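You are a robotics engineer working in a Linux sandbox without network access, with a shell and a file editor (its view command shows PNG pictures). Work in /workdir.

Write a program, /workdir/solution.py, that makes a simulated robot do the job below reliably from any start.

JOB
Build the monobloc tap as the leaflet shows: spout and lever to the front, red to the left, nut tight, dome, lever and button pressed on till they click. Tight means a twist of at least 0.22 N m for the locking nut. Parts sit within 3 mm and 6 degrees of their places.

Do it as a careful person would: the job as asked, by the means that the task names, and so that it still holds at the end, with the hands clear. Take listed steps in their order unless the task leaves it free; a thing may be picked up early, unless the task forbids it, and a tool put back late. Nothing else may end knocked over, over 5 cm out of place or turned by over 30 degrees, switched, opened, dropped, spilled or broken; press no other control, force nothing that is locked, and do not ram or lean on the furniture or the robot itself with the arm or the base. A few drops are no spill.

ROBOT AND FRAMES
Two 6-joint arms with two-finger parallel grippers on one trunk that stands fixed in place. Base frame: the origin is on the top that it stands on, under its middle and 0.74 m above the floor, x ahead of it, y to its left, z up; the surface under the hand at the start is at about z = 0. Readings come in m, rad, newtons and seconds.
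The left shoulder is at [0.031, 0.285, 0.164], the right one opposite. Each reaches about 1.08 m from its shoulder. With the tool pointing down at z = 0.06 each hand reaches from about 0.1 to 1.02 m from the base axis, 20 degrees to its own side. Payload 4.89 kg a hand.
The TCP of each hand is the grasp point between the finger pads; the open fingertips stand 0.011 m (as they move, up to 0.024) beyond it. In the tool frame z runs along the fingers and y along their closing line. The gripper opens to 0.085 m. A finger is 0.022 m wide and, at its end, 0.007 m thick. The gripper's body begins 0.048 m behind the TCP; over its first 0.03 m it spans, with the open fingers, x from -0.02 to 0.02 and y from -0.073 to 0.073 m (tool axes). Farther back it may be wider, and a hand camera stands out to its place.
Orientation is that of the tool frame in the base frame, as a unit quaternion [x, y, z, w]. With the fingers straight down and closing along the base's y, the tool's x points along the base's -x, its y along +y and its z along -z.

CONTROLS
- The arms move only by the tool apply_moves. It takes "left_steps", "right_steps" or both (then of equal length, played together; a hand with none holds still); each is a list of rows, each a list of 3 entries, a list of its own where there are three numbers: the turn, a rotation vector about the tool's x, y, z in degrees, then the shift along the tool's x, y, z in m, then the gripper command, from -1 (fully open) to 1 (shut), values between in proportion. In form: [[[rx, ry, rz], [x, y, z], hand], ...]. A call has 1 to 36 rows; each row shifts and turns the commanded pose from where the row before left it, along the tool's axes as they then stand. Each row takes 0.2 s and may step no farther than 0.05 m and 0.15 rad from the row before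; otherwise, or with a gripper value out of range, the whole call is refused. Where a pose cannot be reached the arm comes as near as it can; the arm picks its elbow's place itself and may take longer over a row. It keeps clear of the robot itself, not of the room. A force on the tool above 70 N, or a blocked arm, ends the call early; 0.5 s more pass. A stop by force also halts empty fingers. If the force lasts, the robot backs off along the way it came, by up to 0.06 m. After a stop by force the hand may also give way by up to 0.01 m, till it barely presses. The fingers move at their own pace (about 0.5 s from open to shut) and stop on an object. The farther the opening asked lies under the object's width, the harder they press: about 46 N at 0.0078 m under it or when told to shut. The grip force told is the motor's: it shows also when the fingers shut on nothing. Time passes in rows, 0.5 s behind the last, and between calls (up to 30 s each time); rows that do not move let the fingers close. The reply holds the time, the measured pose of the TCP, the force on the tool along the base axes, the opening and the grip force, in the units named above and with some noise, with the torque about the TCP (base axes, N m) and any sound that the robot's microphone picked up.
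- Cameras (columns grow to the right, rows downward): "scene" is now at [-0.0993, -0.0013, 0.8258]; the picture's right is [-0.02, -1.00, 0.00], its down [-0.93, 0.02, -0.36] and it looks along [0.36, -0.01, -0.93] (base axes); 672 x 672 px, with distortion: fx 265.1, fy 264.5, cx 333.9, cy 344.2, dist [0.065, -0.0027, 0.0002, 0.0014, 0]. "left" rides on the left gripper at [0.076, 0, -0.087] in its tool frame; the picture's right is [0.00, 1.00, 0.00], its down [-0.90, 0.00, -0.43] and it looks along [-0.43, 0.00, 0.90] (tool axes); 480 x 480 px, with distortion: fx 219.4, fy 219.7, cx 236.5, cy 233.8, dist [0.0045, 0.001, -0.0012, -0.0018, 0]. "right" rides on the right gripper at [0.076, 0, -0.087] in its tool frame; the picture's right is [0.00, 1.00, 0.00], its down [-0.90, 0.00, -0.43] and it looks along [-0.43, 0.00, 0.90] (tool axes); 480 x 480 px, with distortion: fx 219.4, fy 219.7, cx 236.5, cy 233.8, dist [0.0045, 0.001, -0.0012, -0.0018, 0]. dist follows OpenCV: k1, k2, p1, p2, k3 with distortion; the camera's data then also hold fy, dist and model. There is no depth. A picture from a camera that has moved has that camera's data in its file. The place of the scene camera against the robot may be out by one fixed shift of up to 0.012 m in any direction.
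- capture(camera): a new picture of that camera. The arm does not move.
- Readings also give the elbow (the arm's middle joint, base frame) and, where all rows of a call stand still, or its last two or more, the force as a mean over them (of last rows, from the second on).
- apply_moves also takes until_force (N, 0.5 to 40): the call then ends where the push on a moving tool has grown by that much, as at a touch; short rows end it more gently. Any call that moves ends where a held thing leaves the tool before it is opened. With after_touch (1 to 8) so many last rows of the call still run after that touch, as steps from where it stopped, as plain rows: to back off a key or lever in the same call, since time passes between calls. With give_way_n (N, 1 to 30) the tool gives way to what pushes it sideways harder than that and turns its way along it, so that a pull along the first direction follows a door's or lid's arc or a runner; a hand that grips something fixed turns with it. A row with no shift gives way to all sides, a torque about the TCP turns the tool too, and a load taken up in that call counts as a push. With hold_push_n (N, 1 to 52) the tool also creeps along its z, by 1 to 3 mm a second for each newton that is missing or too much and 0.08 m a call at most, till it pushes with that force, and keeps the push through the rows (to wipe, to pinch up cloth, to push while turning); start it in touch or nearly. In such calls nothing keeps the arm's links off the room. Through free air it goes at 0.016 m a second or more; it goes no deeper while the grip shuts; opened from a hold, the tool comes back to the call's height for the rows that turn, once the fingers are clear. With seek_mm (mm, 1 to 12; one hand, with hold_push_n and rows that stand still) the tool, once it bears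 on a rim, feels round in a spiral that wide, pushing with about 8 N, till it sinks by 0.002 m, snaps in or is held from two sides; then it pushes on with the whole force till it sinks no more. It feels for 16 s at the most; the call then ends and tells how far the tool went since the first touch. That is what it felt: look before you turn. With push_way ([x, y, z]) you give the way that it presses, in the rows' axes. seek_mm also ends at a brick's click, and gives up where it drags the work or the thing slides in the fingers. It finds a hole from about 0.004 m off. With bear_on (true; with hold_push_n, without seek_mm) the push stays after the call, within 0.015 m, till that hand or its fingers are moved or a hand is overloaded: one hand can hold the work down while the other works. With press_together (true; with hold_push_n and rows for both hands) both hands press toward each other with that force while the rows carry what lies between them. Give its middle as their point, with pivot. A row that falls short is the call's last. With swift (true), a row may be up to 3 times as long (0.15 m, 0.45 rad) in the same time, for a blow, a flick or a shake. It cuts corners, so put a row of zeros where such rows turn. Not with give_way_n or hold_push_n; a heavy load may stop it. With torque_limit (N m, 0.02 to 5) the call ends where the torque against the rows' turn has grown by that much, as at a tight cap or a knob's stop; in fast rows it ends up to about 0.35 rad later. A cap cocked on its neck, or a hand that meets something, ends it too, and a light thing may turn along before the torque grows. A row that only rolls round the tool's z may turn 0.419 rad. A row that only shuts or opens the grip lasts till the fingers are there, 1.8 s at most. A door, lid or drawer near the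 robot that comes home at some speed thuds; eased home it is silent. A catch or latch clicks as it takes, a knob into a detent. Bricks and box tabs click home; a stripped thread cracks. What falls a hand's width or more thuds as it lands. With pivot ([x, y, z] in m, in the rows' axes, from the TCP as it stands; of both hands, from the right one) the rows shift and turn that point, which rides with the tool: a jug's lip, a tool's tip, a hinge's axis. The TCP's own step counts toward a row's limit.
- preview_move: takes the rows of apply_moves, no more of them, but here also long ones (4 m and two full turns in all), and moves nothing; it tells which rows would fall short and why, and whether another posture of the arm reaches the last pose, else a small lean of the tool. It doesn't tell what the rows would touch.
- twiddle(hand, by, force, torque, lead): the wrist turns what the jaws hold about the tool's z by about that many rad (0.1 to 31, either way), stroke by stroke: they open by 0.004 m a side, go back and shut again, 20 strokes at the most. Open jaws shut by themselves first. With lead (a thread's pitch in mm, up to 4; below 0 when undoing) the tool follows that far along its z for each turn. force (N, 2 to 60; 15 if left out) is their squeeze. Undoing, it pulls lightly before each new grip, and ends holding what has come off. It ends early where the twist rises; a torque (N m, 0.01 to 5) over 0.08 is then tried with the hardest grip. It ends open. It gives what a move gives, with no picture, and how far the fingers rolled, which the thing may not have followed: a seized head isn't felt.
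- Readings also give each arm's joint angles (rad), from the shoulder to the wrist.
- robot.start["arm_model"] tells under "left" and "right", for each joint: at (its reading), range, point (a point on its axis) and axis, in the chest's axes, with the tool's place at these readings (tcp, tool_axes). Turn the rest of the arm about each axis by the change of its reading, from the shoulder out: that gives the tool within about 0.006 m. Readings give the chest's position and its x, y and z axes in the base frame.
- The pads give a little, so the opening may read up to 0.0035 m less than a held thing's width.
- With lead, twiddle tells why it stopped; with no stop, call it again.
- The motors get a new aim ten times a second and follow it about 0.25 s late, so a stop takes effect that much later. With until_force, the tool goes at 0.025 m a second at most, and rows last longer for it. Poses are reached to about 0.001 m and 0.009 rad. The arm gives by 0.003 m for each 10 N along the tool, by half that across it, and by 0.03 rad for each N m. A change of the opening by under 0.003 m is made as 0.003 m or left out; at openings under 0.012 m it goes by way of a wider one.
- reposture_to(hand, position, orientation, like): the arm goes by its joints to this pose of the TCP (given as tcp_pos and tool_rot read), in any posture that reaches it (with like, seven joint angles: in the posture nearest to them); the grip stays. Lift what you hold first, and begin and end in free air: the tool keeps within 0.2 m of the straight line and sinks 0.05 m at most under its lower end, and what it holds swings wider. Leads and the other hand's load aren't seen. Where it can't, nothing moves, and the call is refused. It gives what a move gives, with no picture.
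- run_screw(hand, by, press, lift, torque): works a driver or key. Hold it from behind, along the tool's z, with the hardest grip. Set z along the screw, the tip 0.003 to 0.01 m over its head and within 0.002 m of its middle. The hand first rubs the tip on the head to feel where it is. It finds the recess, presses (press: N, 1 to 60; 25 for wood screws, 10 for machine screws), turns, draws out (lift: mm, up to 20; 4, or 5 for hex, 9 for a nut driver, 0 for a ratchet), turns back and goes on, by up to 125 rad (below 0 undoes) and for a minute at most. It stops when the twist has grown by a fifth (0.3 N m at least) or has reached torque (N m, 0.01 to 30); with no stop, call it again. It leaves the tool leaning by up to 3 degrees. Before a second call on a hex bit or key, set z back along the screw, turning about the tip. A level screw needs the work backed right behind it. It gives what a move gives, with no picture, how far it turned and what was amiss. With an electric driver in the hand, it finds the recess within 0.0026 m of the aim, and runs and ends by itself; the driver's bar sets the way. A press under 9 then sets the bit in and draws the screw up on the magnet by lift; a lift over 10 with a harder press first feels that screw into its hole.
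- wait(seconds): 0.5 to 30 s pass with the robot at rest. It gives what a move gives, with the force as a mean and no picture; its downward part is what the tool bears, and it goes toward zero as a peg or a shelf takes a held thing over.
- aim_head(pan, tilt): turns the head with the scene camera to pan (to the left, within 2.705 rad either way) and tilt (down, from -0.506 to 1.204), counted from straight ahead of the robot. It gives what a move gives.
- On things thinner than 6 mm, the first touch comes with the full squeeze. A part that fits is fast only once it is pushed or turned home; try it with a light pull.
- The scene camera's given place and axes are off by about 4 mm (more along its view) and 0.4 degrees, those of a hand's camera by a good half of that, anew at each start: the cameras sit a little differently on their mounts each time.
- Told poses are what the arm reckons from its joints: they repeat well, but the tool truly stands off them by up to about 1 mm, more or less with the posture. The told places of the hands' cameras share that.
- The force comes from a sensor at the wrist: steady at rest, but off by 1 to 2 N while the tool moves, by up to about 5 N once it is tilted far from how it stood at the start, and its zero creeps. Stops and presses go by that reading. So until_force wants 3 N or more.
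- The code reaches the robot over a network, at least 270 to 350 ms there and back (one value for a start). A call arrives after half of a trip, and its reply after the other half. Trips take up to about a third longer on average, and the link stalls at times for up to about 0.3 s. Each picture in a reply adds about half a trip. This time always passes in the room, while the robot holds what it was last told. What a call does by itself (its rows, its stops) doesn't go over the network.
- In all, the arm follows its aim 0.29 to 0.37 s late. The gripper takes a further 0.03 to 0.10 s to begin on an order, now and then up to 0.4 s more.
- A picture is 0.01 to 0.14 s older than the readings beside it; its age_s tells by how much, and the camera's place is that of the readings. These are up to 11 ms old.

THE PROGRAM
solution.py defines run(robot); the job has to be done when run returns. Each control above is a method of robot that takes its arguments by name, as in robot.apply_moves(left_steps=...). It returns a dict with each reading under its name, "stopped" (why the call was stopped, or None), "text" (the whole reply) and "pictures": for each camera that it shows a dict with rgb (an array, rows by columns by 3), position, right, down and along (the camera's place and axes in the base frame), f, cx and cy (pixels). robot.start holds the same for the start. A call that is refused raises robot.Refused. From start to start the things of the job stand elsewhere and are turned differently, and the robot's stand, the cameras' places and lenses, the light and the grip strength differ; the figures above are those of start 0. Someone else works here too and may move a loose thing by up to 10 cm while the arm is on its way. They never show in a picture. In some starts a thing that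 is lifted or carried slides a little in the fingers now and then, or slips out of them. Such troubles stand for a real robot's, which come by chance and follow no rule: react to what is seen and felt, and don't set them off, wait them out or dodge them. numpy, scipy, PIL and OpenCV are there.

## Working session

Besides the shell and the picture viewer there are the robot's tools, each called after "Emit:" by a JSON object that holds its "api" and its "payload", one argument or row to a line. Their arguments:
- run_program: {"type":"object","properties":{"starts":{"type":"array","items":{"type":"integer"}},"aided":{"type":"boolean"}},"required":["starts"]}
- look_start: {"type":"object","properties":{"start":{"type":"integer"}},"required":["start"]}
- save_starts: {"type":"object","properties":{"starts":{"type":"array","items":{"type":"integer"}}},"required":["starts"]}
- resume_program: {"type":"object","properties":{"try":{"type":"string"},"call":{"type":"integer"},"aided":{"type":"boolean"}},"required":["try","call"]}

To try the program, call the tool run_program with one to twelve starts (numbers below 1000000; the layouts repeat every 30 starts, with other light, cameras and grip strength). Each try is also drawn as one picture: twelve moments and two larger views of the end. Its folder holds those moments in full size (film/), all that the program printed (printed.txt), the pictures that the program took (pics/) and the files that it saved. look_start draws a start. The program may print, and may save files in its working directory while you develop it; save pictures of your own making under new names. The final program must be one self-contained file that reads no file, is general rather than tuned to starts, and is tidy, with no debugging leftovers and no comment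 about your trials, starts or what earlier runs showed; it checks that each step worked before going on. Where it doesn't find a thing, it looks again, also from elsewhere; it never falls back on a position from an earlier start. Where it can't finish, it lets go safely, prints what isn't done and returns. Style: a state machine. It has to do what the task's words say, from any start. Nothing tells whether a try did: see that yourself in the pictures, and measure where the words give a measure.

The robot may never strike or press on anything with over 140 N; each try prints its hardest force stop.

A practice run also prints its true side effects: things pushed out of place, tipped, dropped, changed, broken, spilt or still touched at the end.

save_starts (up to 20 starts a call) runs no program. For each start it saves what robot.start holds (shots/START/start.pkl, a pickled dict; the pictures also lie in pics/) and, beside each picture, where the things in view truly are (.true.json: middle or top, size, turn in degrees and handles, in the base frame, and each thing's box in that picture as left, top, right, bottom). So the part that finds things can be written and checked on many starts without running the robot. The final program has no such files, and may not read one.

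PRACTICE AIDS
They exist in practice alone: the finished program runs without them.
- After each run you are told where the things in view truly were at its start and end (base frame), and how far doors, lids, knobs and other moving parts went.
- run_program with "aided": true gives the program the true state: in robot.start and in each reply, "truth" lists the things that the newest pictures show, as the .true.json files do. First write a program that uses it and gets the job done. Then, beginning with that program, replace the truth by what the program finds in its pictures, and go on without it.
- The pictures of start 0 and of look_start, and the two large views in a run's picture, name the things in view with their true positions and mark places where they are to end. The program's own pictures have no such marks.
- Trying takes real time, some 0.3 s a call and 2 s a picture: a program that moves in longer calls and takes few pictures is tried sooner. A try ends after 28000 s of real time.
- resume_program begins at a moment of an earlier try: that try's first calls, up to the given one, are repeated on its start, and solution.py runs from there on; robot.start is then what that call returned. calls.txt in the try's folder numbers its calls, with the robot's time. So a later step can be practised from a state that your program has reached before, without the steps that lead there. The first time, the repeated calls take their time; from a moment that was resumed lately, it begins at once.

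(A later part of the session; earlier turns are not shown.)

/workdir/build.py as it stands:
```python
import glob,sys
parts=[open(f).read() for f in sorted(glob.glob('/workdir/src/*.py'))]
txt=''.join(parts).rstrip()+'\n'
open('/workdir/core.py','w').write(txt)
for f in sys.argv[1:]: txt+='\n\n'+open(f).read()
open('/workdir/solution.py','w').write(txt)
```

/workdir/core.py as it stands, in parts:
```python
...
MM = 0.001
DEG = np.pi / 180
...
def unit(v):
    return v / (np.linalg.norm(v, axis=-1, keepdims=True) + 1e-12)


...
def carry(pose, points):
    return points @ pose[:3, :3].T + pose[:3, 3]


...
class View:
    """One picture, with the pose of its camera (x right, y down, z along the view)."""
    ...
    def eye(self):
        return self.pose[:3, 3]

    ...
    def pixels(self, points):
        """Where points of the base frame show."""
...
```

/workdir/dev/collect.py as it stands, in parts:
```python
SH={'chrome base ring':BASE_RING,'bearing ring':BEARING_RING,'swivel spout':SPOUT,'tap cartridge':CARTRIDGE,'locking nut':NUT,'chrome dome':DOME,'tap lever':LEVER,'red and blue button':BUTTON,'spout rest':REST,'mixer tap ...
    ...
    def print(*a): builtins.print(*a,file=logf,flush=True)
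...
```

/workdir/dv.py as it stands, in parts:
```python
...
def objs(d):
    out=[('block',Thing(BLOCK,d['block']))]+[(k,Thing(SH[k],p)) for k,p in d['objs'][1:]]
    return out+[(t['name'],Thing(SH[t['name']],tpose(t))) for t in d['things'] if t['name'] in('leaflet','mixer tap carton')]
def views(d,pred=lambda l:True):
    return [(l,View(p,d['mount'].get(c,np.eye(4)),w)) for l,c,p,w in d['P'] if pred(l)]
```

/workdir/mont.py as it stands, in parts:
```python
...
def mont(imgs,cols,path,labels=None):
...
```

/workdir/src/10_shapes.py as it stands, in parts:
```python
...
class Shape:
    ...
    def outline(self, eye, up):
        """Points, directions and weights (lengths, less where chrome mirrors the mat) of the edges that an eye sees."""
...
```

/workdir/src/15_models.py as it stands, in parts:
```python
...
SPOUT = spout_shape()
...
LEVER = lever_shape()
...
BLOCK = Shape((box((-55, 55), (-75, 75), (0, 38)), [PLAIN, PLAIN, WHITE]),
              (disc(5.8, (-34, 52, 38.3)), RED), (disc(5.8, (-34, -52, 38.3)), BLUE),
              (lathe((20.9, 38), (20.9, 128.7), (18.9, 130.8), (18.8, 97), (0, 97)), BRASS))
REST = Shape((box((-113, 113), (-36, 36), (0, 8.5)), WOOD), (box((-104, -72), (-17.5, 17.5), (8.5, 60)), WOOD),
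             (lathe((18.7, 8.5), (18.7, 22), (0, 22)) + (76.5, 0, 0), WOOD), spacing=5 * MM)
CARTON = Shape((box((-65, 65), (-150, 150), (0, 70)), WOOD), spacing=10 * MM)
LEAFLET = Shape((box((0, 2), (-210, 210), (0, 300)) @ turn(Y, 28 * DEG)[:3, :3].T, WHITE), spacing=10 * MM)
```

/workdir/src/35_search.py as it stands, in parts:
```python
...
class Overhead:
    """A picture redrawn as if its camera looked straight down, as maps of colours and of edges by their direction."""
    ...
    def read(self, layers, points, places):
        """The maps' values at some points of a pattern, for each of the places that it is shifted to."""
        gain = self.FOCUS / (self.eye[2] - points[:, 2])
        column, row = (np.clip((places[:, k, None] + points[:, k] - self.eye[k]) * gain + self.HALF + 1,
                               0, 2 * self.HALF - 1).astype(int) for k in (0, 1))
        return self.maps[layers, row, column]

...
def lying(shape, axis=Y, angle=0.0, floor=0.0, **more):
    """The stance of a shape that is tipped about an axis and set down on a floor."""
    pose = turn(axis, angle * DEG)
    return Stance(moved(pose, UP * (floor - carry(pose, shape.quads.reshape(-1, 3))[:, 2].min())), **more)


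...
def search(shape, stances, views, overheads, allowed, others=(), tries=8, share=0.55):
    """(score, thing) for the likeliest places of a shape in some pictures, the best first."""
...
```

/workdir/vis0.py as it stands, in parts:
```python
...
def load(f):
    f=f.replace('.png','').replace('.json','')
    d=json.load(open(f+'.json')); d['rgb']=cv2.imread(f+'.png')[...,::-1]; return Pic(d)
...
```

```bash
cd /workdir && cat src/35_search.py src/50_hand.py dev/collect.py
```

```text
# ---------------------------------------------------------------- finding things

def ramp(value, zero, one):
    return np.clip((value - zero) / (one - zero), 0, 1)


def colour_likeness(rgb):
    """How well pixels that are balanced on the mat agree with each colour, along a new first axis."""
    red, green, blue = np.moveaxis(np.log(np.maximum(rgb, 0) + 8), -1, 0)
    warm, cool, light = red - green, blue - green, (red + green + blue) / 3 - np.log(98)
    likeness = {
        MAT: ramp(np.hypot(warm + 0.165, cool + 0.275), 0.11, 0.06) * ramp(light, -0.7, -0.45) * ramp(light, 0.5, 0.35),
        WHITE: ramp(np.hypot(warm + 0.055, cool + 0.11), 0.15, 0.07) * ramp(light, -0.6, -0.2),
        WOOD: ramp(np.hypot(warm - 0.14, cool + 0.36), 0.19, 0.11),
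        DARK: ramp(light, -0.25, -0.5),
        BRASS: ramp(cool, -0.38, -0.5) * ramp(warm, -0.14, -0.06) * ramp(warm, 0.55, 0.4),
        BLUE: ramp(cool, 0.08, 0.22) * ramp(cool - warm, 0.15, 0.4),
        RED: ramp(warm, 0.1, 0.35) * ramp(warm + cool, -0.05, 0.15),
        CHROME: ramp(warm + cool, -0.4, -0.3) * ramp(np.abs(cool + 0.08), 0.38, 0.26) * ramp(warm, 0.3, 0.18)}
    return np.array([likeness[colour] for colour in sorted(likeness)])


def colour_score(thing, views, others=()):
    """How well the pictures show a thing's colours where they belong; each colour counts alike."""
    hits, counts = np.zeros(MAT), np.zeros(MAT)
    for view in views:
        points, colours, weights = thing.shape.face(carry(inverse(thing.pose), view.eye), thing.pose[2, :3])
        places = carry(thing.pose, points)
        weights = weights * view.shows(places, others)
        likeness = colour_likeness(sample(view.rgb, view.pixels(places)))[colours, np.arange(len(colours))]
        hits, counts = hits + np.bincount(colours, weights * likeness, MAT), counts + np.bincount(colours, weights, MAT)
    trust = np.minimum(counts, 4)
    return (trust @ (hits / (counts + 1e-9)) + 0.25) / (trust.sum() + 0.5)


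def score(thing, views, others=()):
    """From 0 to 1, how well the pictures bear out that a thing is where it is said to be."""
    return edge_score(thing, views, others) * (0.25 + 0.75 * colour_score(thing, views, others))


def share_in_view(thing, view, others=()):
    return view.shows(carry(thing.pose, thing.shape.spots[::10]), others).mean()


class Overhead:
    """A picture redrawn as if its camera looked straight down, as maps of colours and of edges by their direction."""

    FOCUS, HALF, DIRECTIONS = 250, 360, 8

    def __init__(self, view):
        self.eye = view.eye
        steps = (np.arange(2 * self.HALF) - self.HALF) / self.FOCUS
        pixels = view.pixels(self.eye + np.stack(np.broadcast_arrays(steps, steps[:, None], -1), axis=-1))
        rgb, clear = sample(view.rgb, pixels), sample(view.clear, pixels) > 0.99
        dx, dy = (cv2.Scharr(rgb, -1, *axis, scale=1 / 32) for axis in ((1, 0), (0, 1)))
        lopsided, skew = dot(dx, dx) - dot(dy, dy), 2 * dot(dx, dy)
        contrast = np.sqrt(np.hypot(lopsided, skew))
        strength = firmness(contrast * np.minimum(1, 2.5 * contrast / (cv2.dilate(contrast, np.ones((3, 3))) + 1) - 1.3).clip(0))
        direction = np.arctan2(skew, lopsided) / 2
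        edges = [strength * ramp(np.abs(wrap(direction - k * np.pi / self.DIRECTIONS, np.pi)), 32 * DEG, 15 * DEG)
                 for k in range(self.DIRECTIONS)]
        self.seeds = [(np.argwhere((edge > 0.4) & clear)[:, ::-1] - self.HALF) / self.FOCUS for edge in edges]
        self.maps = np.array([np.where(clear, cv2.dilate(layer.astype(np.float32), np.ones((2, 2))), 0.2)
                              for layer in (*edges, *colour_likeness(rgb))], np.float32)

    def read(self, layers, points, places):
        """The maps' values at some points of a pattern, for each of the places that it is shifted to."""
        gain = self.FOCUS / (self.eye[2] - points[:, 2])
        column, row = (np.clip((places[:, k, None] + points[:, k] - self.eye[k]) * gain + self.HALF + 1,
                               0, 2 * self.HALF - 1).astype(int) for k in (0, 1))
        return self.maps[layers, row, column]

    def proposals(self, shape, stance, yaws, allowed):
        """(merit, pose) for where a shape's look from above turns up, in one stance turned by each yaw."""
        above = carry(inverse(stance), carry(stance, shape.middle) + 1.5 * UP)
        rim, directions, lengths = shape.outline(above, stance[2, :3])
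        rim, directions = (part[evenly(lengths, 48)] for part in (rim, directions))
        spots, colours, _ = shape.face(above, stance[2, :3])
        spots, colours = (part[evenly(1 / np.bincount(colours)[colours] ** 0.5, 24 * bool(len(colours)))]
                          for part in (spots, colours))
        found = []
        for pose in turn(UP, yaws) @ stance:
            edge, along = carry(pose, rim), directions @ pose[:3, :3].T
            if edge[:, 2].max() > self.eye[2] - 0.03:
                break
            layers = np.rint(np.arctan2(along[:, 0], -along[:, 1]) / np.pi * self.DIRECTIONS).astype(int) % self.DIRECTIONS
            places = np.vstack([self.eye[:2] + self.seeds[layers[k]] * (self.eye[2] - edge[k, 2]) - edge[k, :2]
                                for k in (2, 15, 28, 41)])
            places = places[allowed(places + carry(pose, shape.middle)[:2])]
            merit = self.read(layers[::4], edge[::4], places).mean(axis=1)
            places = places[np.argsort(-merit)[:400 if len(yaws) > 1 else 4000]]
            paint = self.read(colours + self.DIRECTIONS, carry(pose, spots), places)
            merit = self.read(layers, edge, places).mean(axis=1) * (0.25 + 0.75 * (paint.sum(axis=1) + 1) / (len(spots) + 1))
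            for _ in range(3 if len(yaws) > 1 else 8):
                if len(merit) and merit.max() > 0.2:
                    best = merit.argmax()
                    found.append((merit[best], moved(pose, [*places[best], 0])))
                    merit[np.abs(places - places[best]).max(axis=1) < 0.012] = 0
        return found


@dataclass
class Stance:
    """A way for a shape to lie: its pose over the origin, how often its looks repeat with yaw, and how loosely it is known."""
    pose: np.ndarray
    repeats: int = 1
    loose: bool = False


def lying(shape, axis=Y, angle=0.0, floor=0.0, **more):
    """The stance of a shape that is tipped about an axis and set down on a floor."""
    pose = turn(axis, angle * DEG)
    return Stance(moved(pose, UP * (floor - carry(pose, shape.quads.reshape(-1, 3))[:, 2].min())), **more)


ON_FLOOR = np.array([5 * MM, 5 * MM, 0.2 * MM, 0.1 * DEG, 0.1 * DEG, 8 * DEG])
LOOSE = np.array([5 * MM, 5 * MM, 3 * MM, 6 * DEG, 6 * DEG, 8 * DEG])


def search(shape, stances, views, overheads, allowed, others=(), tries=8, share=0.55):
    """(score, thing) for the likeliest places of a shape in some pictures, the best first."""
    proposals = []
    for stance, overhead in itertools.product(stances, overheads):
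        span = np.ptp(carry(stance.pose, shape.spots)[:, :2], axis=0).max()
        count = int(np.pi * span / (3.5 * MM) / stance.repeats) + 1
        yaws = np.arange(min(count, 120)) * 2 * np.pi / stance.repeats / min(count, 120)
        proposals += [(*proposal, stance) for proposal in overhead.proposals(shape, stance.pose, yaws, allowed)]
    tried, found = [], []
    for _, pose, stance in sorted(proposals, key=lambda proposal: -proposal[0]):
        thing = Thing(shape, pose)
        rivals = [(other, kind) for other, kind in tried if np.linalg.norm(other.middle - thing.middle) < 0.012]
        if len(rivals) > 3 or any(kind is stance and np.linalg.norm(rotation_between(other.pose, pose)) < 14 * DEG
                                  for other, kind in rivals):
            continue
        useful = [view for view in views if share_in_view(thing, view, others) > share]
        if useful:
            tried.append((thing, stance))
            thing = fit(thing, useful, LOOSE if stance.loose else ON_FLOOR, others, reach=3.0)
            found.append((score(thing, useful, others), thing))
        if len(tried) >= tries:
            break
    return sorted(found, key=lambda entry: -entry[0])


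# ---------------------------------------------------------------- moving a hand

TRAVEL_MARGIN = 0.018


class Trouble(Exception):
    """A step went wrong and has to be taken anew."""


class Hand:
    """One arm with its gripper and camera; it keeps clear of the things that are known on the bench."""

    def __init__(self, robot, name, bench):
        self.robot, self.name, self.bench = robot, name, bench
        self.side = 1 if name == 'left' else -1
        self.other = None
        self.mount = np.eye(4)
        self.opening = FULL_OPENING
        self.load = None
        self.read(robot.start)
        self.aim = self.pose

    def read(self, reply):
        def reading(key):
            return np.array(reply[f'{self.name}_{key}'], float)

        self.pose = frame(Rotation.from_quat(reading('tool_rot')).as_matrix(), reading('tcp_pos'))
        self.force, self.width = reading('force'), float(reading('gripper_width'))
        self.stop, self.heard = reply.get('stopped') or '', reply.get('heard') or ''

    def body_gaps(self, posture, opening):
        """Room to spare between this arm and the robot itself; negative where a pose is out of reach."""
        points, radii = hand_balls(opening)
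        hand, wrist, arm = (posture.place(points), radii), posture.link_balls(6, 8), posture.link_balls(3, 5)
        other = Posture(-self.side, self.other.pose)
        points, radii = hand_balls(FULL_OPENING)
        tool = np.stack([other.place(points)] * 2, axis=2)
        fixed = (np.concatenate([MAST[0], other.links, tool[:, radii > 0.012]], axis=1),
                 np.concatenate([MAST[1], Posture.RADII + 0.015, radii[radii > 0.012] + 0.03]))
        gaps = [capsule_gaps(*hand, posture.links[:, :6], Posture.RADII[:6]),
                capsule_gaps(*wrist, posture.links[:, :4], Posture.RADII[:4] + 0.01),
                capsule_gaps(*hand, *fixed), capsule_gaps(*wrist, *fixed) - 0.01, capsule_gaps(*arm, *fixed) - 0.01]
        return np.where(posture.reachable, np.hstack(gaps).min(axis=1) - SELF_MARGIN, -1)

    def bench_gaps(self, posture, opening, load=None, without=()):
        """How far the arm and its load stay from the things on the bench."""
        points, radii = hand_balls(opening)
        if load:
            skin = carry(load.pose, load.shape.skin[::len(load.shape.skin) // 120 + 1])
            points, radii = np.vstack([points, skin]), np.concatenate([radii, np.zeros(len(skin))])
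        links, link_radii = posture.link_balls(4, 8)
        centres = np.concatenate([posture.place(points), links], axis=1)
        radii = np.concatenate([radii, link_radii + 0.01])
        gaps = (centres[..., 2] - radii)[:, radii > 0.012].min(axis=1)
        things = [carry(thing.pose, thing.shape.skin) for thing in self.bench if thing not in without]
        if things:
            nearest = cKDTree(np.vstack(things)).query(centres, distance_upper_bound=0.12)[0]
            gaps = np.minimum(gaps, (nearest - radii).min(axis=1))
        return gaps

    def rows(self, path):
        path = np.concatenate([[self.aim], path])
        turns = rotation_between(path[:-1], path[1:]) / DEG
        shifts = (inverse(path[:-1]) @ path[1:])[:, :3, 3]
        command = float(np.clip(1 - 2 * self.opening / FULL_OPENING, -1, 1))
        return [[rotation.tolist(), offset.tolist(), command] for rotation, offset in zip(turns, shifts)]

    def allowed(self, path):
        """Whether the robot can follow a path; where it passes near itself, the robot is asked."""
        spare = self.body_gaps(Posture(self.side, path), self.width).min()
        if spare < -0.01 or spare > 0.02:
            return spare > 0
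        rows = self.rows(path[np.unique(np.linspace(0, len(path) - 1, 36).astype(int))])
        return f'{self.name} hand would fall short' not in self.robot.preview_move(**{f'{self.name}_steps': rows})

    def follow(self, path, **options):
        """Moves through the poses of a path, a row for each; True if a force that was asked for ended it."""
        for first in range(0, len(path), 36):
            piece, before = np.array(path[first:first + 36]), self.aim
            self.read(self.robot.apply_moves(**{f'{self.name}_steps': self.rows(piece)}, **options))
            self.aim = piece[-1]
            if 'as was asked' in self.stop and 'until_force' in options:
                way = unit(piece[-1, :3, 3] - before[:3, 3])
                self.aim = moved(before, way * dot(way, self.pose[:3, 3] - before[:3, 3]))
                return True
            if self.stop or 'hold_push_n' in options or distance(self.aim, self.pose) > 0.02:
                self.aim = self.pose
            if 'left the tool' in self.stop:
                self.load = None
                raise Trouble('the part slipped out of the fingers')
            if self.stop and not options:
                raise Trouble(f'the {self.name} arm was stopped: {self.stop}')
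        return False

    def slide(self, offset, stride=0.025, **options):
        """Moves straight by an offset along the base axes."""
        rows = int(np.linalg.norm(offset) / stride) + 1
        return self.follow(moved(self.aim, np.arange(1, rows + 1)[:, None] / rows * offset), **options)

    def feel(self, offset, force):
        """Moves slowly by an offset; True if it met that force on the way."""
        return self.slide(offset, 0.005 if np.linalg.norm(offset) > 0.02 else 0.002, until_force=force)

    def grip(self, opening):
        self.opening = min(opening, FULL_OPENING)
        self.follow([self.aim] * 2)

    def route(self, goal):
        """The lowest path to a pose that keeps clear of everything, or None."""
        ends = Posture(self.side, np.array([self.aim, goal]))
        margins = np.minimum(self.bench_gaps(ends, self.width, self.load) - 0.003, TRAVEL_MARGIN)
        lowest = min(self.aim[2, 3], goal[2, 3])
        for height, arc in itertools.product(np.arange(lowest, max(lowest + 0.01, 0.46), 0.04), (False, True)):
            corners = [self.aim, *(moved(end, UP * max(height - end[2, 3], 0)) for end in ends.poses), goal]
            legs = [Posture(self.side, glide(self.side, a, b, 0.015, arc)) for a, b in zip(corners, corners[1:])]
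            if all(leg.reachable.all() and self.bench_gaps(leg, self.width, self.load).min() >= margin
                   for leg, margin in zip(legs, (margins[0], margins.min(), margins[1]))):
                legs = [glide(self.side, a, b, 0.025 if self.load else 0.045, arc)
                        for a, b in zip(corners, corners[1:]) if not np.allclose(a, b)] or [goal[None]]
                path = np.concatenate([np.concatenate([leg, leg[-1:]]) for leg in legs])[:-1]
                if self.allowed(path):
                    return path
        return None

    def go(self, goal):
        path = self.route(goal)
        if path is None:
            raise Trouble(f'the {self.name} arm has no free way')
        self.follow(path)

    def settle(self, goal, tolerance=0.35 * MM):
        """Takes out what is left between the measured pose and a goal."""
        for _ in range(4):
            offset, rotation = goal[:3, 3] - self.pose[:3, 3], rotation_between(self.pose, goal)
            if np.linalg.norm(offset) < tolerance and np.linalg.norm(rotation) < 0.008:
                return
            gain = 0.7 if np.linalg.norm(offset) < 2 * MM else 1.0
            aim = moved(self.aim @ turn(rotation, 0.6), gain * offset)
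            self.follow(glide(self.side, self.aim, aim, 0.02))

    def look(self):
        return View(self.robot.capture(camera=self.name)['pictures'][self.name], self.mount, self.width)


SH={'chrome base ring':BASE_RING,'bearing ring':BEARING_RING,'swivel spout':SPOUT,'tap cartridge':CARTRIDGE,'locking nut':NUT,'chrome dome':DOME,'tap lever':LEVER,'red and blue button':BUTTON,'spout rest':REST,'mixer tap carton':CARTON,'leaflet':LEAFLET}
def tpose(t):
    sh=SH[t['name']]; R=turn(UP,(t['yaw']+90)*DEG)
    if t['name']=='leaflet': return moved(R,t['centre'])@shift(-0.096,0,-0.133)
    if t['name']=='swivel spout': R=R@turn(Y,-t['tilt']*DEG)
    return moved(R,t['centre'])@frame(origin=-sh.middle)
def look_pose(hand,target,dist,avoid=None,rng=None):
    yaw,pitch,off=[a.ravel() for a in np.meshgrid(np.arange(-150,181,30)*DEG,np.array([0,12,25,-12])*DEG,np.array([0,12,25])*DEG)]
    R=turn(UP,yaw)@turn(Y,pitch)@HAND_DOWN
    ray=(R@turn(Y,off-25*DEG))[:,:3,2]
    T=moved(R,target-dist*ray-R[:,:3,:3]@CAMERA[:3,3])
    P=Posture(hand.side,T)
    ok=(hand.body_gaps(P,0.085)>0)&(hand.bench_gaps(P,0.085)>0.025)&(T[:,2,3]>0.06)&(ray[:,2]<-0.85)
    cost=np.abs(P.roll-Posture(hand.side,hand.aim).roll)*0.3+rng.random(len(T))
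    if avoid is not None: cost+=3*np.maximum(0,ray@avoid-0.9)*10
    for i in np.argsort(cost):
        if ok[i] and hand.route(T[i]) is not None: return T[i],ray[i]
    return None,None
def run(robot):
    import builtins
    logf=open('log.txt','w')
    def print(*a): builtins.print(*a,file=logf,flush=True)
    import time
    bench=[]; L,R=Hand(robot,'left',bench),Hand(robot,'right',bench); L.other,R.other=R,L
    rng=np.random.default_rng(int(abs(L.pose[0,3])*1e4))
    T={}
    def note(o):
        for t in [t for t in o['truth'] if t['name'] in SH]: T[t['name'],tuple(np.round(t['centre'][:2],1)) if t['name']=='bearing ring' else 0]=t
    note(robot.start)
    bench.append(Thing(LEAFLET,tpose(T['leaflet',0])))
    sc=View(robot.start['pictures']['scene'])
    park=lambda h: moved(turn(UP,0)@HAND_DOWN,[0.36,h.side*0.56,0.36])
    def cap(h,label):
        o=robot.capture(camera=h.name); note(o); print('PIC',label,h.name,h.width)
    for h in (L,R): h.go(park(h))
    o=robot.capture(camera='scene'); note(o); print('PIC scene scene 0')
    for h in (L,R):
        for x,y in ((0.47,0.24),(0.26,0.19)):
            h.go(moved(HAND_DOWN,[x,h.side*y,0.31])); cap(h,'survey')
        h.go(park(h))
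    gx,gy=np.meshgrid(np.arange(.15,.55,.003),np.arange(-.3,.15,.003)); G=np.stack([gx,gy,0*gx+0.039],-1)
    uv=sc.pixels(G).astype(np.float32); im=cv2.remap(sc.rgb,uv[...,0],uv[...,1],1)
    uv=sc.pixels(G+[0,0,0.08]).astype(np.float32); im2=cv2.remap(sc.rgb,uv[...,0],uv[...,1],1)
    br=lambda im:((im[...,0]>1.05*im[...,1])&(im[...,1]>1.9*im[...,2])).astype(np.float32)
    wh=((im.max(2)-im.min(2))<0.16*im.max(2)).astype(np.float32)
    s=cv2.blur(br(im2),(11,11))+cv2.blur(br(im),(11,11))*0.5+cv2.blur(wh,(35,49))
    tap=G.reshape(-1,3)[s.argmax()]*[1,1,0]; print('TAP',tap)
    bench.clear(); bench+= [Thing(SH[t['name']],tpose(t)) for t in T.values()]+[Thing(BLOCK,frame(origin=tap))]
    import json; json.dump(list(T.values()),open('things.json','w'))
    for h in (L,R):
        t0=time.process_time()
        for yaw in (0,80,-80):
            G=moved(turn(UP,(yaw-h.side*35)*DEG)@HAND_DOWN,tap+[0,0,0.2])
            try: h.go(G); cap(h,'block')
            except Trouble as e: print(e)
        for t in list(T.values()):
            if t['name'] in('leaflet','spout rest','mixer tap carton') or (t['centre'][1]>-0.08)!=(h is L): continue
            ray=None
            for d in (0.24,0.17,0.15):
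                G,ray=look_pose(h,np.array(t['centre']),d+(0.06 if 'spout' in t['name'] else 0),ray,rng)
                if G is None: print('no look',t); continue
                h.go(G); cap(h,t['name'].replace(' ','_'))
                if distance(h.pose,G)>0.003: print('off',distance(h.pose,G))
        h.go(park(h)); print('cpu',time.process_time()-t0)
```

View /workdir/start0/pics/000_scene.png

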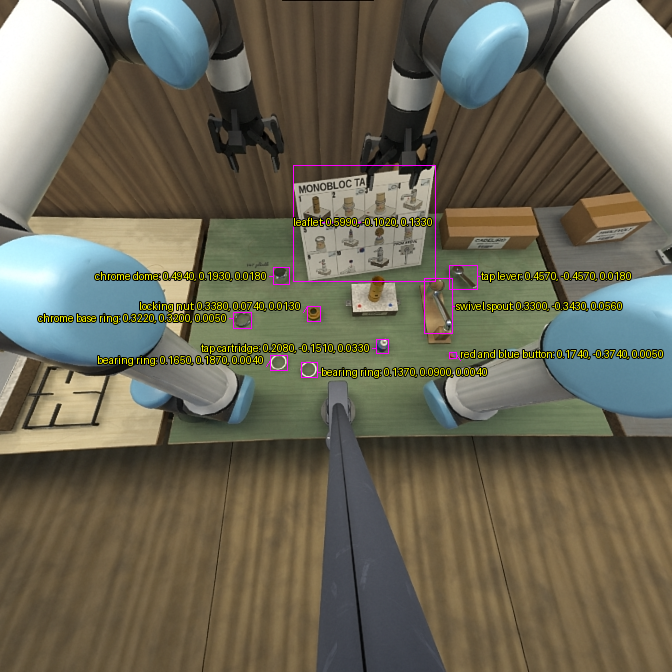

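```bash
cd /workdir && cat dv.py dev/tsearch.py mont.py && ls && ls shots/0 shots/0/pics && cat shots/0/pics/*scene.true.json | head -50
```

```text
import json,glob,os,pickle,time,sys
from core import *
from mont import mont
exec(open('/workdir/dev/collect.py').read().split('def look_pose')[0])
def loadpic(f):
    f=f.replace('.png',''); d=json.load(open(f+'.json')); d['rgb']=cv2.imread(f+'.png')[...,::-1]; return d
def loadrun(run):
    """list of (label, cam, picture dict, width)"""
    fs=[f for f in sorted(glob.glob(run+'/pics/*.png')) if '/000_' not in f]
    src=run+'/log.txt' if os.path.exists(run+'/log.txt') else run+'/printed.txt'
    L=[l.split() for l in open(src) if l.startswith('PIC')]
    assert len(fs)==len(L),(len(fs),len(L))
    return [(l[1],l[2],loadpic(f),float(l[3]) if l[2]!='scene' else None) for f,l in zip(fs,L)]
def crop(v,thing,size=300,pad=1.25,draw=True,others=(),half=None):
    c=v.pixels(thing.middle); h=half or pad*thing.shape.radius/np.linalg.norm(thing.middle-v.eye)*v.focus[0]; k=size/2/h
    M=np.array([[k,0,size/2-k*c[0]],[0,k,size/2-k*c[1]]])
    im=cv2.warpAffine(np.clip(v.rgb*(0.6+0.4*v.clear[...,None])*1.15,0,255)[...,::-1].astype(np.uint8),M,(size,size),flags=cv2.INTER_CUBIC)
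    if draw:
        p,_,_=v.outline(thing,others)
        if len(p):
            for q in v.pixels(carry(thing.pose,p))@M[:,:2].T+M[:,2]: cv2.circle(im,(int(q[0]*16),int(q[1]*16)),14,(255,0,255),-1,cv2.LINE_AA,4)
    return im
FLAT=np.array([0.01,0.01,0,0,0,0.1]); MOUNT=np.array([2*MM]*3+[0.25*DEG]*3)
def calib(run,block=None):
    block=block or BLOCK
    P=loadrun(run); tap=np.array([float(x) for x in [l for l in open(run+'/log.txt' if os.path.exists(run+'/log.txt') else run+'/printed.txt') if l.startswith('TAP')][0][4:].strip('[] \n').split()]); out={}
    for cam in('left','right'):
        V=[View(p,opening=w) for l,c,p,w in P if l=='block' and c==cam]
        b=Thing(block,frame(origin=tap))
        b=max([fit(Thing(block,moved(b.pose,[dx,dy,0])),V,FLAT,reach=10) for dx in(-.008,.008) for dy in (-.008,.008)],key=lambda t:edge_score(t,V))
        b=fit(b,V,FLAT,reach=5,mount_leeway=MOUNT); b=fit(b,V,FLAT,reach=2,mount_leeway=MOUNT)
        out[cam]=(inverse(V[0].told)@V[0].pose,b,V)
    return P,out
def closeups(D,name):
    """(run, truth, [views])"""
    for run,d in D.items():
        for t in d['things']:
            if t['name']!=name: continue
            V=[View(p,d['mount'][c],w) for l,c,p,w in d['P'] if l==name.replace(' ','_')]
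            c=np.array(t['centre']); V=[v for v in V if np.linalg.norm(v.pixels(c)-[240,180])<80]
            if V: yield run,t,V
def objs(d):
    out=[('block',Thing(BLOCK,d['block']))]+[(k,Thing(SH[k],p)) for k,p in d['objs'][1:]]
    return out+[(t['name'],Thing(SH[t['name']],tpose(t))) for t in d['things'] if t['name'] in('leaflet','mixer tap carton')]
def views(d,pred=lambda l:True):
    return [(l,View(p,d['mount'].get(c,np.eye(4)),w)) for l,c,p,w in d['P'] if pred(l)]
import sys; sys.path.insert(0,'/workdir')
from dv import *
D=pickle.load(open('set2.pkl','rb'))
anyw=lambda xy:(xy[:,0]>-0.05)&(xy[:,0]<0.8)&(np.abs(xy[:,1])<0.75)
ST={'block':(BLOCK,[lying(BLOCK)]),'leaflet':(LEAFLET,[lying(LEAFLET)]),'mixer tap carton':(CARTON,[lying(CARTON,repeats=2)]),'spout rest':(REST,[lying(REST)]),
'chrome base ring':(BASE_RING,[lying(BASE_RING,repeats=999)]),'bearing ring':(BEARING_RING,[lying(BEARING_RING,repeats=999)]),'chrome dome':(DOME,[lying(DOME,repeats=999)]),
'locking nut':(NUT,[lying(NUT,repeats=6)]),'tap cartridge':(CARTRIDGE,[lying(CARTRIDGE)]),'red and blue button':(BUTTON,[lying(BUTTON)]),'tap lever':(LEVER,[lying(LEVER)]),
'swivel spout':(SPOUT,[lying(SPOUT,floor=.0085),lying(SPOUT,Y,-20,loose=True)])}
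for run,d in list(D.items())[:int(sys.argv[1])]:
    t0=time.time(); V=[v for l,v in views(d,lambda l:l in('survey',))]; OH=[Overhead(v) for v in V]; O=objs(d); s=run[9:]+' %.1f'%(time.time()-t0)
    for k,(sh,st) in ST.items():
        t0=time.time()
        if k=='chrome base ring':
            for v in V:
                for kk,o in O:
                    if kk in('leaflet','mixer tap carton'): v.blank(carry(o.pose,o.shape.skin[::5]))
            OH=[Overhead(v) for v in V]
        if k in('leaflet','mixer tap carton'):
            SV=[View(pickle.load(open('shots/%s/start.pkl'%run.split('start')[1],'rb'))['pictures']['scene'])]
            F=search(sh,st,V+SV,OH[::2]+[Overhead(SV[0])],anyw,share=.3)
        else: F=search(sh,st,V,OH,anyw,[o for kk,o in O if kk=='block' and k!='block'])
        tr=[o for kk,o in O if kk==k]
        err=[min([np.linalg.norm(t.middle-o.middle) for o in tr]+[9]) for _,t in F]
        good=[(sc,e,t) for (sc,t),e in zip(F,err) if e<.015]; bad=[sc for (sc,_),e in zip(F,err) if e>=.015]
        s+=' | %s %s/%.2f%.0s'%(k.split()[-1][:4],'%.2f(%.0f)'%(good[0][0],good[0][1]/MM) if good else 'NONE',max(bad+[0]),time.time()-t0)
    print(s)
import sys,cv2,numpy as np
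def mont(imgs,cols,path,labels=None):
    h=max(i.shape[0] for i in imgs); w=max(i.shape[1] for i in imgs)
    rows=(len(imgs)+cols-1)//cols
    M=np.zeros((rows*h,cols*w,3),np.uint8)
    for k,i in enumerate(imgs):
        if i.ndim==2: i=cv2.cvtColor(i,cv2.COLOR_GRAY2BGR)
        i=i.copy()
        if labels: cv2.putText(i,str(labels[k]),(4,18),0,0.55,(0,255,255),2)
        M[k//cols*h:k//cols*h+i.shape[0],k%cols*w:k%cols*w+i.shape[1]]=i
    cv2.imwrite(path,M)
build.py
col.pkl
core.py
dev
dv.py
kin0.py
lib0.py
mont.py
pics
runs
set.pkl
set2.pkl
shots
solution.py
src
start0
v
vis0.py
shots/0:
pics
start.pkl

shots/0/pics:
000_left.json
000_left.png
000_left.true.json
000_right.json
000_right.png
000_right.true.json
000_scene.json
000_scene.png
000_scene.true.json
{"time_s": 0.0, "things": [{"name": "chrome base ring", "centre": [0.322, 0.32, 0.005], "size": [0.057, 0.057, 0.01], "yaw": 58.0, "tilt": 0, "foot_top_z": [0.0, 0.01], "box": [233, 312, 251, 328]}, {"name": "bearing ring", "centre": [0.137, 0.09, 0.004], "size": [0.051, 0.051, 0.008], "yaw": 45.0, "tilt": 0, "foot_top_z": [0.0, 0.008], "box": [301, 362, 317, 377]}, {"name": "bearing ring", "centre": [0.165, 0.187, 0.004], "size": [0.051, 0.051, 0.008], "yaw": -154.0, "tilt": 0, "foot_top_z": [0.0, 0.008], "box": [270, 355, 287, 370]}, {"name": "swivel spout", "centre": [0.33, -0.343, 0.056], "size": [0.051, 0.204, 0.093], "yaw": -90.0, "tilt": 0, "foot_top_z": [0.009, 0.102], "box": [424, 278, 452, 333]}, {"name": "tap cartridge", "centre": [0.208, -0.151, 0.033], "size": [0.035, 0.035, 0.066], "yaw": 4.0, "tilt": 0, "foot_top_z": [0.0, 0.066], "box": [376, 339, 388, 353]}, {"name": "locking nut", "centre": [0.338, 0.074, 0.013], "size": [0.047, 0.047, 0.026], "yaw": -61.0, "tilt": 0, "foot_top_z": [0.0, 0.026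], "box": [307, 306, 320, 321]}, {"name": "chrome dome", "centre": [0.494, 0.193, 0.018], "size": [0.053, 0.053, 0.035], "yaw": -175.0, "tilt": 0, "foot_top_z": [0.0, 0.035], "box": [273, 267, 289, 284]}, {"name": "tap lever", "centre": [0.457, -0.457, 0.018], "size": [0.04, 0.113, 0.036], "yaw": -66.0, "tilt": 0, "foot_top_z": [0.0, 0.036], "box": [449, 265, 477, 289]}, {"name": "red and blue button", "centre": [0.174, -0.374, 0.005], "size": [0.018, 0.018, 0.009], "yaw": -59.0, "tilt": 0, "foot_top_z": [0.0, 0.009], "box": [449, 352, 456, 358]}, {"name": "leaflet", "centre": [0.599, -0.102, 0.133], "size": [0.42, 0.193, 0.265], "yaw": -82.0, "tilt": 0, "foot_top_z": [0.0, 0.265], "box": [293, 165, 435, 281]}]}
```

```bash
cd /workdir && cat > /tmp/lay.py <<'E'
import json,glob,numpy as np
for s in range(30):
    T={}
    for f in sorted(glob.glob(f'shots/{s}/pics/*.true.json')):
        d=json.load(open(f))
        d=d if isinstance(d,list) else d.get('things',d)
        for t in d:
            T[t['name'],tuple(np.round(t['centre'][:2],2))]=t
    ab={'chrome base ring':'base','bearing ring':'bear','swivel spout':'spt','tap cartridge':'cart','locking nut':'nut','chrome dome':'dome','tap lever':'lev','red and blue button':'btn','spout rest':'rest','mixer tap carton':'box','leaflet':'leaf'}
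    print(s,' '.join(f"{ab.get(k[0],k[0])}({t['centre'][0]*100:.0f},{t['centre'][1]*100:.0f}"+(f",{t['yaw']:.0f}" if k[0] in('leaflet','mixer tap carton','swivel spout','tap lever') else '')+")" for k,t in sorted(T.items())))
E
python3 /tmp/lay.py
```

```text
0 bear(14,9) bear(16,19) base(32,32) dome(49,19) leaf(60,-10,-82) nut(34,7) btn(17,-37) spt(33,-34,-90) cart(21,-15) lev(46,-46,-66)
1 bear(17,25) bear(22,-6) base(47,4) dome(33,33) leaf(64,-3,-94) nut(32,8) box(66,-46,-93) btn(27,-33) rest(39,-19) spt(39,-19,-100) cart(49,16) lev(49,-38,53)
2 bear(10,15) bear(25,20) base(28,-4) dome(49,34) leaf(63,-5,-95) nut(33,18) btn(20,-28) rest(36,-21) spt(36,-21,-66) cart(53,25) lev(42,-41,-44)
3 bear(19,-3) bear(41,28) base(36,13) dome(30,39) leaf(56,2,-90) nut(32,27) box(56,-42,-93) btn(11,-17) rest(31,-18) spt(33,-19,27) cart(37,-2) lev(40,-34,-116)
4 bear(45,25) base(27,-4) dome(45,37) leaf(66,-4,-90) nut(40,14) btn(40,-34) rest(38,-18) spt(38,-18,-73) cart(26,16) lev(26,-32,-106)
5 bear(18,6) bear(52,22) base(33,19) dome(40,35) leaf(66,-4,-90) nut(41,25) btn(51,-32) rest(40,-25) spt(40,-24,-49) cart(15,18) lev(45,-41,-64)
6 bear(22,-20) bear(31,29) base(49,-15) dome(57,22) leaf(66,-18,-90) nut(38,9) box(66,-56,-93) btn(26,-33) rest(42,-34) spt(42,-34,-88) cart(30,-18) lev(49,-47,-43)
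7 bear(45,27) bear(48,-0) base(22,2) dome(41,45) leaf(65,1,-90) nut(36,33) btn(28,-26) rest(37,-13) spt(37,-13,-81) cart(24,24) lev(46,-35,-111)
8 bear(25,11) bear(51,13) base(20,-8) dome(34,34) leaf(66,-6,-90) nut(45,21) btn(24,-27) rest(43,-28) spt(43,-28,-93) cart(43,7) lev(44,-44,12)
9 bear(22,3) bear(23,28) base(26,16) dome(56,30) leaf(66,-4,-90) nut(43,17) btn(28,-29) rest(42,-22) spt(43,-18,141) cart(17,-6) lev(32,-39,-64)
10 bear(24,52) bear(48,25) base(28,9) dome(51,34) leaf(66,3,-88) nut(38,28) box(66,-36,-93) btn(44,-26) rest(33,-9) spt(33,-9,-91) cart(19,4) lev(40,-18,-97)
11 bear(19,19) bear(22,30) base(27,12) dome(38,33) leaf(58,-6,-99) nut(31,20) btn(26,-35) spt(25,-23,-113) cart(22,-5) lev(37,-38,-5)
12 bear(8,-10) bear(36,13) dome(28,37) leaf(56,1,-91) nut(28,10) btn(26,-34) spt(26,-20,-101) cart(20,0) lev(38,-34,7)
13 bear(18,30) bear(32,10) base(53,35) dome(34,20) leaf(66,-4,-90) nut(48,7) btn(24,-32) rest(42,-21) spt(43,-21,-63) cart(50,-1) lev(47,-40,-74)
14 bear(23,24) bear(33,16) base(20,0) dome(39,30) leaf(57,-0,-89) nut(41,12) box(60,-46,-93) btn(30,-32) rest(32,-19) spt(32,-19,-100) cart(11,24) lev(30,-39,-90)
15 bear(19,-7) bear(21,15) base(25,32) dome(47,28) leaf(52,-11,-92) nut(35,18) btn(25,-37) spt(27,-25,-129) cart(11,-6) lev(33,-43,-74)
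16 bear(18,-1) bear(24,30) base(34,16) dome(43,32) leaf(58,-12,-89) nut(25,9) btn(30,-38) rest(32,-25) spt(32,-25,-112) cart(41,-7) lev(43,-40,10)
17 bear(18,34) bear(39,28) base(19,8) dome(53,31) leaf(65,-8,-90) nut(47,15) btn(30,-34) rest(36,-23) spt(36,-23,-98) cart(51,-5) lev(40,-39,-101)
18 bear(25,30) bear(30,-7) base(27,-16) dome(36,16) leaf(61,-14,-84) nut(38,8) box(66,-56,-93) btn(21,-44) rest(35,-31) spt(35,-31,-79) cart(22,4) lev(44,-49,151)
19 bear(23,37) bear(28,10) base(21,-5) dome(46,18) leaf(63,-6,-89) nut(34,21) box(66,-46,-93) btn(17,-25) rest(38,-18) spt(39,-18,-89) cart(56,36) lev(40,-38,-105)
20 bear(42,14) bear(49,5) base(49,-6) dome(32,34) leaf(66,-4,-90) nut(42,25) box(66,-46,-93) btn(32,-35) rest(37,-25) spt(37,-25,-90) cart(30,18) lev(43,-41,-14)
21 bear(14,2) bear(17,-8) base(12,23) dome(23,34) leaf(53,2,-89) nut(32,27) btn(19,-33) spt(28,-20,-102) cart(24,20) lev(34,-35,88)
22 bear(18,11) bear(33,23) base(30,12) dome(47,28) leaf(66,-4,-90) nut(38,12) btn(23,-22) rest(41,-24) spt(42,-24,-36) cart(46,16) lev(28,-39,-79)
23 bear(25,18) bear(39,6) base(40,-4) dome(25,32) leaf(56,-6,-91) nut(35,19) box(56,-46,-93) btn(15,-32) rest(26,-20) spt(26,-20,-110) cart(15,-0) lev(31,-39,64)
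24 bear(12,-16) bear(18,17) base(23,8) dome(45,32) leaf(56,-8,-90) nut(22,28) btn(25,-36) rest(32,-23) spt(32,-23,-69) cart(34,22) lev(35,-42,-82)
25 bear(12,10) bear(42,38) base(9,-13) dome(32,28) leaf(56,0,-91) nut(18,25) box(56,-42,-93) btn(17,-30) rest(28,-16) spt(28,-16,-81) cart(37,7) lev(40,-28,74)
26 bear(41,1) bear(45,9) base(6,18) dome(35,39) leaf(60,-13,-89) nut(32,21) btn(20,-34) spt(34,-25,-78) cart(17,8) lev(44,-44,56)
27 bear(14,28) bear(46,5) base(16,-10) dome(36,20) leaf(61,-17,-91) nut(33,11) btn(27,-45) rest(34,-30) spt(35,-30,-111) cart(19,15) lev(52,-47,-24)
28 bear(54,23) bear(58,36) base(27,15) dome(35,45) leaf(64,-5,-96) nut(31,28) btn(31,-34) rest(30,-18) spt(30,-18,-97) cart(43,12) lev(42,-30,33)
29 bear(28,31) bear(48,5) base(29,-3) dome(49,18) leaf(66,-15,-90) nut(30,14) box(66,-56,-93) btn(24,-38) rest(42,-28) spt(42,-28,-73) cart(25,-26) lev(48,-45,-124)
```

```bash
cd /workdir && python3 build.py && cat > /tmp/a.py <<'E'
import sys; sys.path.insert(0,'/workdir')
from dv import *
D=pickle.load(open('set2.pkl','rb'))
ims=[]
for run in ('runs/017_start27','runs/017_start29'):
    d=D[run]; O=objs(d)
    for l,v in views(d,lambda l:l in('survey',)):
        im=np.clip(v.rgb*(0.6+0.4*v.clear[...,None]),0,255)[...,::-1].astype(np.uint8).copy()
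        for k,o in O:
            if k in('leaflet','mixer tap carton'):
                p,_,_=v.outline(o)
                for q in v.pixels(carry(o.pose,p)): cv2.circle(im,(int(q[0]*16),int(q[1]*16)),20,(255,0,255),-1,cv2.LINE_AA,4)
        ims.append(cv2.resize(im,(370,370),interpolation=cv2.INTER_AREA))
    print([t for t in d['things'] if t['name'] in('leaflet','mixer tap carton')])
mont(ims,4,'v/a.png')
E
python3 /tmp/a.py
```

```text
[{'name': 'leaflet', 'centre': [0.613, -0.174, 0.133], 'size': [0.42, 0.193, 0.265], 'yaw': -91.0, 'tilt': 0, 'foot_top_z': [0.0, 0.265]}, {'name': 'mixer tap carton', 'centre': [0.655, -0.565, 0.035], 'size': [0.3, 0.13, 0.07], 'yaw': -93.0, 'tilt': 0, 'foot_top_z': [0.0, 0.07]}]
[{'name': 'leaflet', 'centre': [0.656, -0.152, 0.133], 'size': [0.42, 0.193, 0.265], 'yaw': -90.0, 'tilt': 0, 'foot_top_z': [0.0, 0.265]}, {'name': 'mixer tap carton', 'centre': [0.655, -0.565, 0.035], 'size': [0.3, 0.13, 0.07], 'yaw': -93.0, 'tilt': 0, 'foot_top_z': [0.0, 0.07]}]
```

View /workdir/v/a.png

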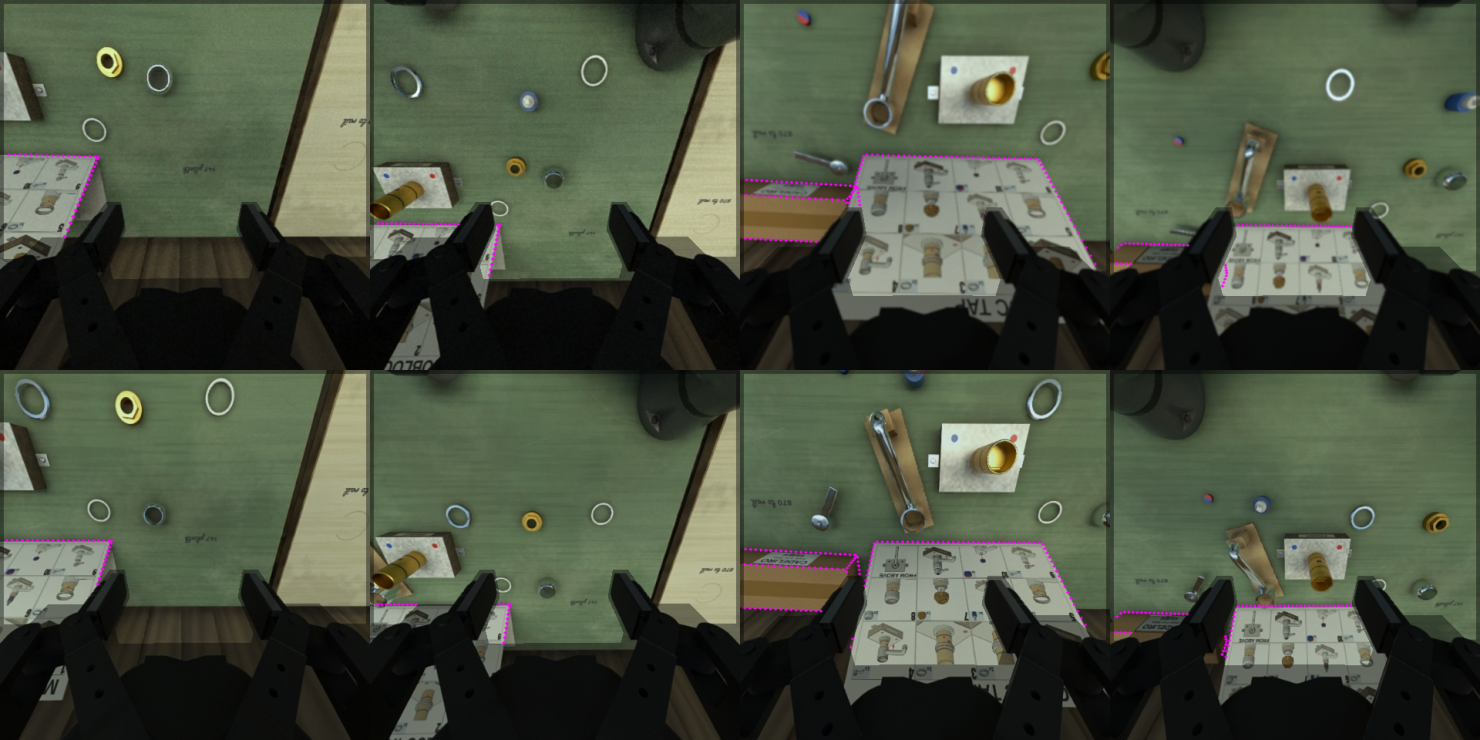

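```bash
cd /workdir && python3 - <<'E'
import re
s=open('src/35_search.py').read()
s=s.replace('''    """A way for a shape to lie: its pose over the origin, how often its looks repeat with yaw, and how loosely it is known."""
    pose: np.ndarray
    repeats: int = 1
''','''    """A way for a shape to lie: its pose over the origin, the span of yaws to try (degrees), and how loosely it is known."""
    pose: np.ndarray
    yaws: float = 360
''')
s=s.replace('''        count = int(np.pi * span / (3.5 * MM) / stance.repeats) + 1
        yaws = np.arange(min(count, 120)) * 2 * np.pi / stance.repeats / min(count, 120)
''','''        count = min(int(span * stance.yaws * DEG / (7 * MM)) + 1, 120)
        yaws = (np.arange(count) / count - 0.5) * stance.yaws * DEG
''')
open('src/35_search.py','w').write(s)
E
python3 build.py && cat > /tmp/a.py <<'E'
import sys; sys.path.insert(0,'/workdir')
from dv import *
D=pickle.load(open('set2.pkl','rb'))
anyw=lambda xy:(xy[:,0]>-0.05)&(xy[:,0]<0.8)&(np.abs(xy[:,1])<0.75)
for run,d in D.items():
    O=objs(d); V=[View(p,np.eye(4),w) for l,c,p,w in d['P'] if l=='survey']; OH=[Overhead(v) for v in V]; s=run[9:]
    for k,sh,y in (('leaflet',LEAFLET,50),('mixer tap carton',CARTON,50),('block',BLOCK,60)):
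        t0=time.time()
        F=search(sh,[lying(sh,yaws=y)],V,OH,anyw,[o for kk,o in O if kk=='block' and k!='block'],share=.1 if k!='block' else .55,tries=12)
        tr=[o for kk,o in O if kk==k]
        err=[min([np.linalg.norm(t.middle-o.middle) for o in tr]+[9]) for _,t in F]
        s+=' | '+' '.join('%.2f(%.0f)'%(sc,e/MM) for (sc,t),e in zip(F[:4],err))+' %.1fs'%(time.time()-t0)
    print(s)
E
python3 /tmp/a.py
```

```text
start0 | 0.62(3) 0.37(75) 0.34(102) 0.33(27) 1.3s | 0.37(3) 0.37(3) 0.30(32) 0.29(15) 0.9s | 0.49(4) 0.26(6) 0.18(3) 0.6s
start1 | 0.78(2) 0.55(7) 0.44(18) 0.40(44) 1.4s | 0.38(4) 0.28(90) 0.27(104) 0.25(152) 1.1s | 0.69(1) 0.22(9) 0.20(15) 0.19(19) 1.0s
start3 | 0.74(3) 0.52(10) 0.40(80) 0.39(12) 1.7s | 0.36(1) 0.23(149) 0.23(62) 0.23(982) 1.1s | 0.60(3) 0.21(4) 0.18(13) 0.17(3) 0.7s
start10 | 0.68(4) 0.68(5) 0.47(11) 0.41(6) 1.5s | 0.33(3) 0.32(8) 0.24(34) 0.22(42) 1.6s | 0.41(3) 0.37(5) 0.15(2) 0.14(3) 1.2s
start12 | 0.68(3) 0.51(7) 0.46(11) 0.31(71) 2.0s | 0.40(6) 0.27(12) 0.26(25) 0.20(35) 1.2s | 0.57(4) 0.23(8) 0.19(4) 0.17(4) 0.9s
start15 | 0.52(4) 0.48(13) 0.47(8) 0.45(9) 1.9s | 0.36(3) 0.35(29) 0.31(48) 0.28(10) 1.0s | 0.46(3) 0.16(2) 0.14(2) 0.13(20) 0.9s
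start18 | 0.68(6) 0.57(13) 0.45(8) 0.41(39) 1.6s | 0.43(4) 0.43(4) 0.34(37) 0.27(1215) 1.1s | 0.64(3) 0.26(11) 0.20(3) 0.20(3) 0.9s
start21 | 0.68(4) 0.48(8) 0.42(11) 0.35(181) 1.8s | 0.42(1) 0.28(89) 0.26(43) 0.26(24) 1.1s | 0.64(2) 0.31(5) 0.19(1) 0.18(14) 1.0s
start27 | 0.56(6) 0.49(12) 0.48(16) 0.44(18) 1.4s | 0.31(17) 0.30(7) 0.30(27) 0.22(1255) 1.0s | 0.43(3) 0.27(5) 0.16(2) 0.16(2) 0.6s
start29 | 0.69(6) 0.60(8) 0.53(12) 0.46(62) 1.1s | 0.41(2) 0.36(9) 0.32(20) 0.27(56) 1.0s | 0.62(3) 0.22(6) 0.20(3) 0.20(3) 0.8s
start5 | 0.79(2) 0.75(2) 0.56(11) 0.51(11) 1.2s | 0.38(1) 0.26(90) 0.25(68) 0.22(119) 1.2s | 0.68(1) 0.24(7) 0.19(13) 0.18(1) 1.0s
```

```bash
cd /workdir
cat > /tmp/a.py <<'E'
import sys; sys.path.insert(0,'/workdir')
from dv import *
from scipy.spatial import ConvexHull
st=pickle.load(open('shots/0/start.pkl','rb'))
print([(j['range']) for j in st['arm_model']['left']['joints']] if 'joints' in st['arm_model']['left'] else st['arm_model']['left'].keys())
for name,sh in SH.items():
    if sh in(REST,CARTON,LEAFLET): continue
    P=sh.quads.reshape(-1,3); com=sh.skin.mean(0); H=ConvexHull(P); eq=H.equations
    rng=np.random.default_rng(0); res={}
    for k in range(300):
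        d=unit(rng.normal(size=3))
        # roll downhill on the height of the centre of mass
        h=lambda d:((P[H.vertices]-com)@d.T).max(0)
        for step in (.1,)*25+(.03,)*30+(.01,)*30+(.003,)*20:
            c=unit(d+step*rng.normal(size=(24,3))); v=h(c)
            if v.min()<h(d): d=c[v.argmin()]
        up=-d; t=np.degrees(np.arccos(up[2])); a=np.degrees(np.arctan2(up[1],up[0]))
        key=(round(t/4)*4,round(a/10)*10 if sh in(SPOUT,LEVER) and 3<t<177 else 0); res[key]=res.get(key,0)+1
    print(name,np.round(com/MM,1),sorted(res.items(),key=lambda e:-e[1])[:9])
E
python3 /tmp/a.py
```

```text
dict_keys(['at', 'range', 'point', 'axis', 'slides', 'tcp', 'tool_axes'])
chrome base ring [ 0.  -0.   4.3] [((180, 0), 184), ((0, 0), 116)]
bearing ring [ 0. -0.  4.] [((180, 0), 155), ((0, 0), 132), ((92, 0), 7), ((88, 0), 6)]
swivel spout [-42.2   0.   37.2] [((92, 80), 63), ((20, 0), 52), ((92, -80), 46), ((88, 80), 44), ((168, 180), 35), ((168, -180), 30), ((88, -80), 30)]
tap cartridge [-0.1  0.3 26.9] [((92, 0), 218), ((88, 0), 62), ((0, 0), 20)]
locking nut [-0. -0. 13.] [((180, 0), 216), ((0, 0), 71), ((124, 0), 13)]
chrome dome [-0.   0.  14.7] [((92, 0), 129), ((0, 0), 71), ((180, 0), 55), ((88, 0), 45)]
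tap lever [-15.5  -0.   17.4] [((92, 80), 66), ((176, -180), 56), ((92, -80), 51), ((24, 0), 47), ((176, 180), 45), ((0, 0), 34), ((160, 100), 1)]
red and blue button [-0.   0.   4.3] [((180, 0), 91), ((0, 0), 81), ((88, 0), 67), ((92, 0), 61)]
```

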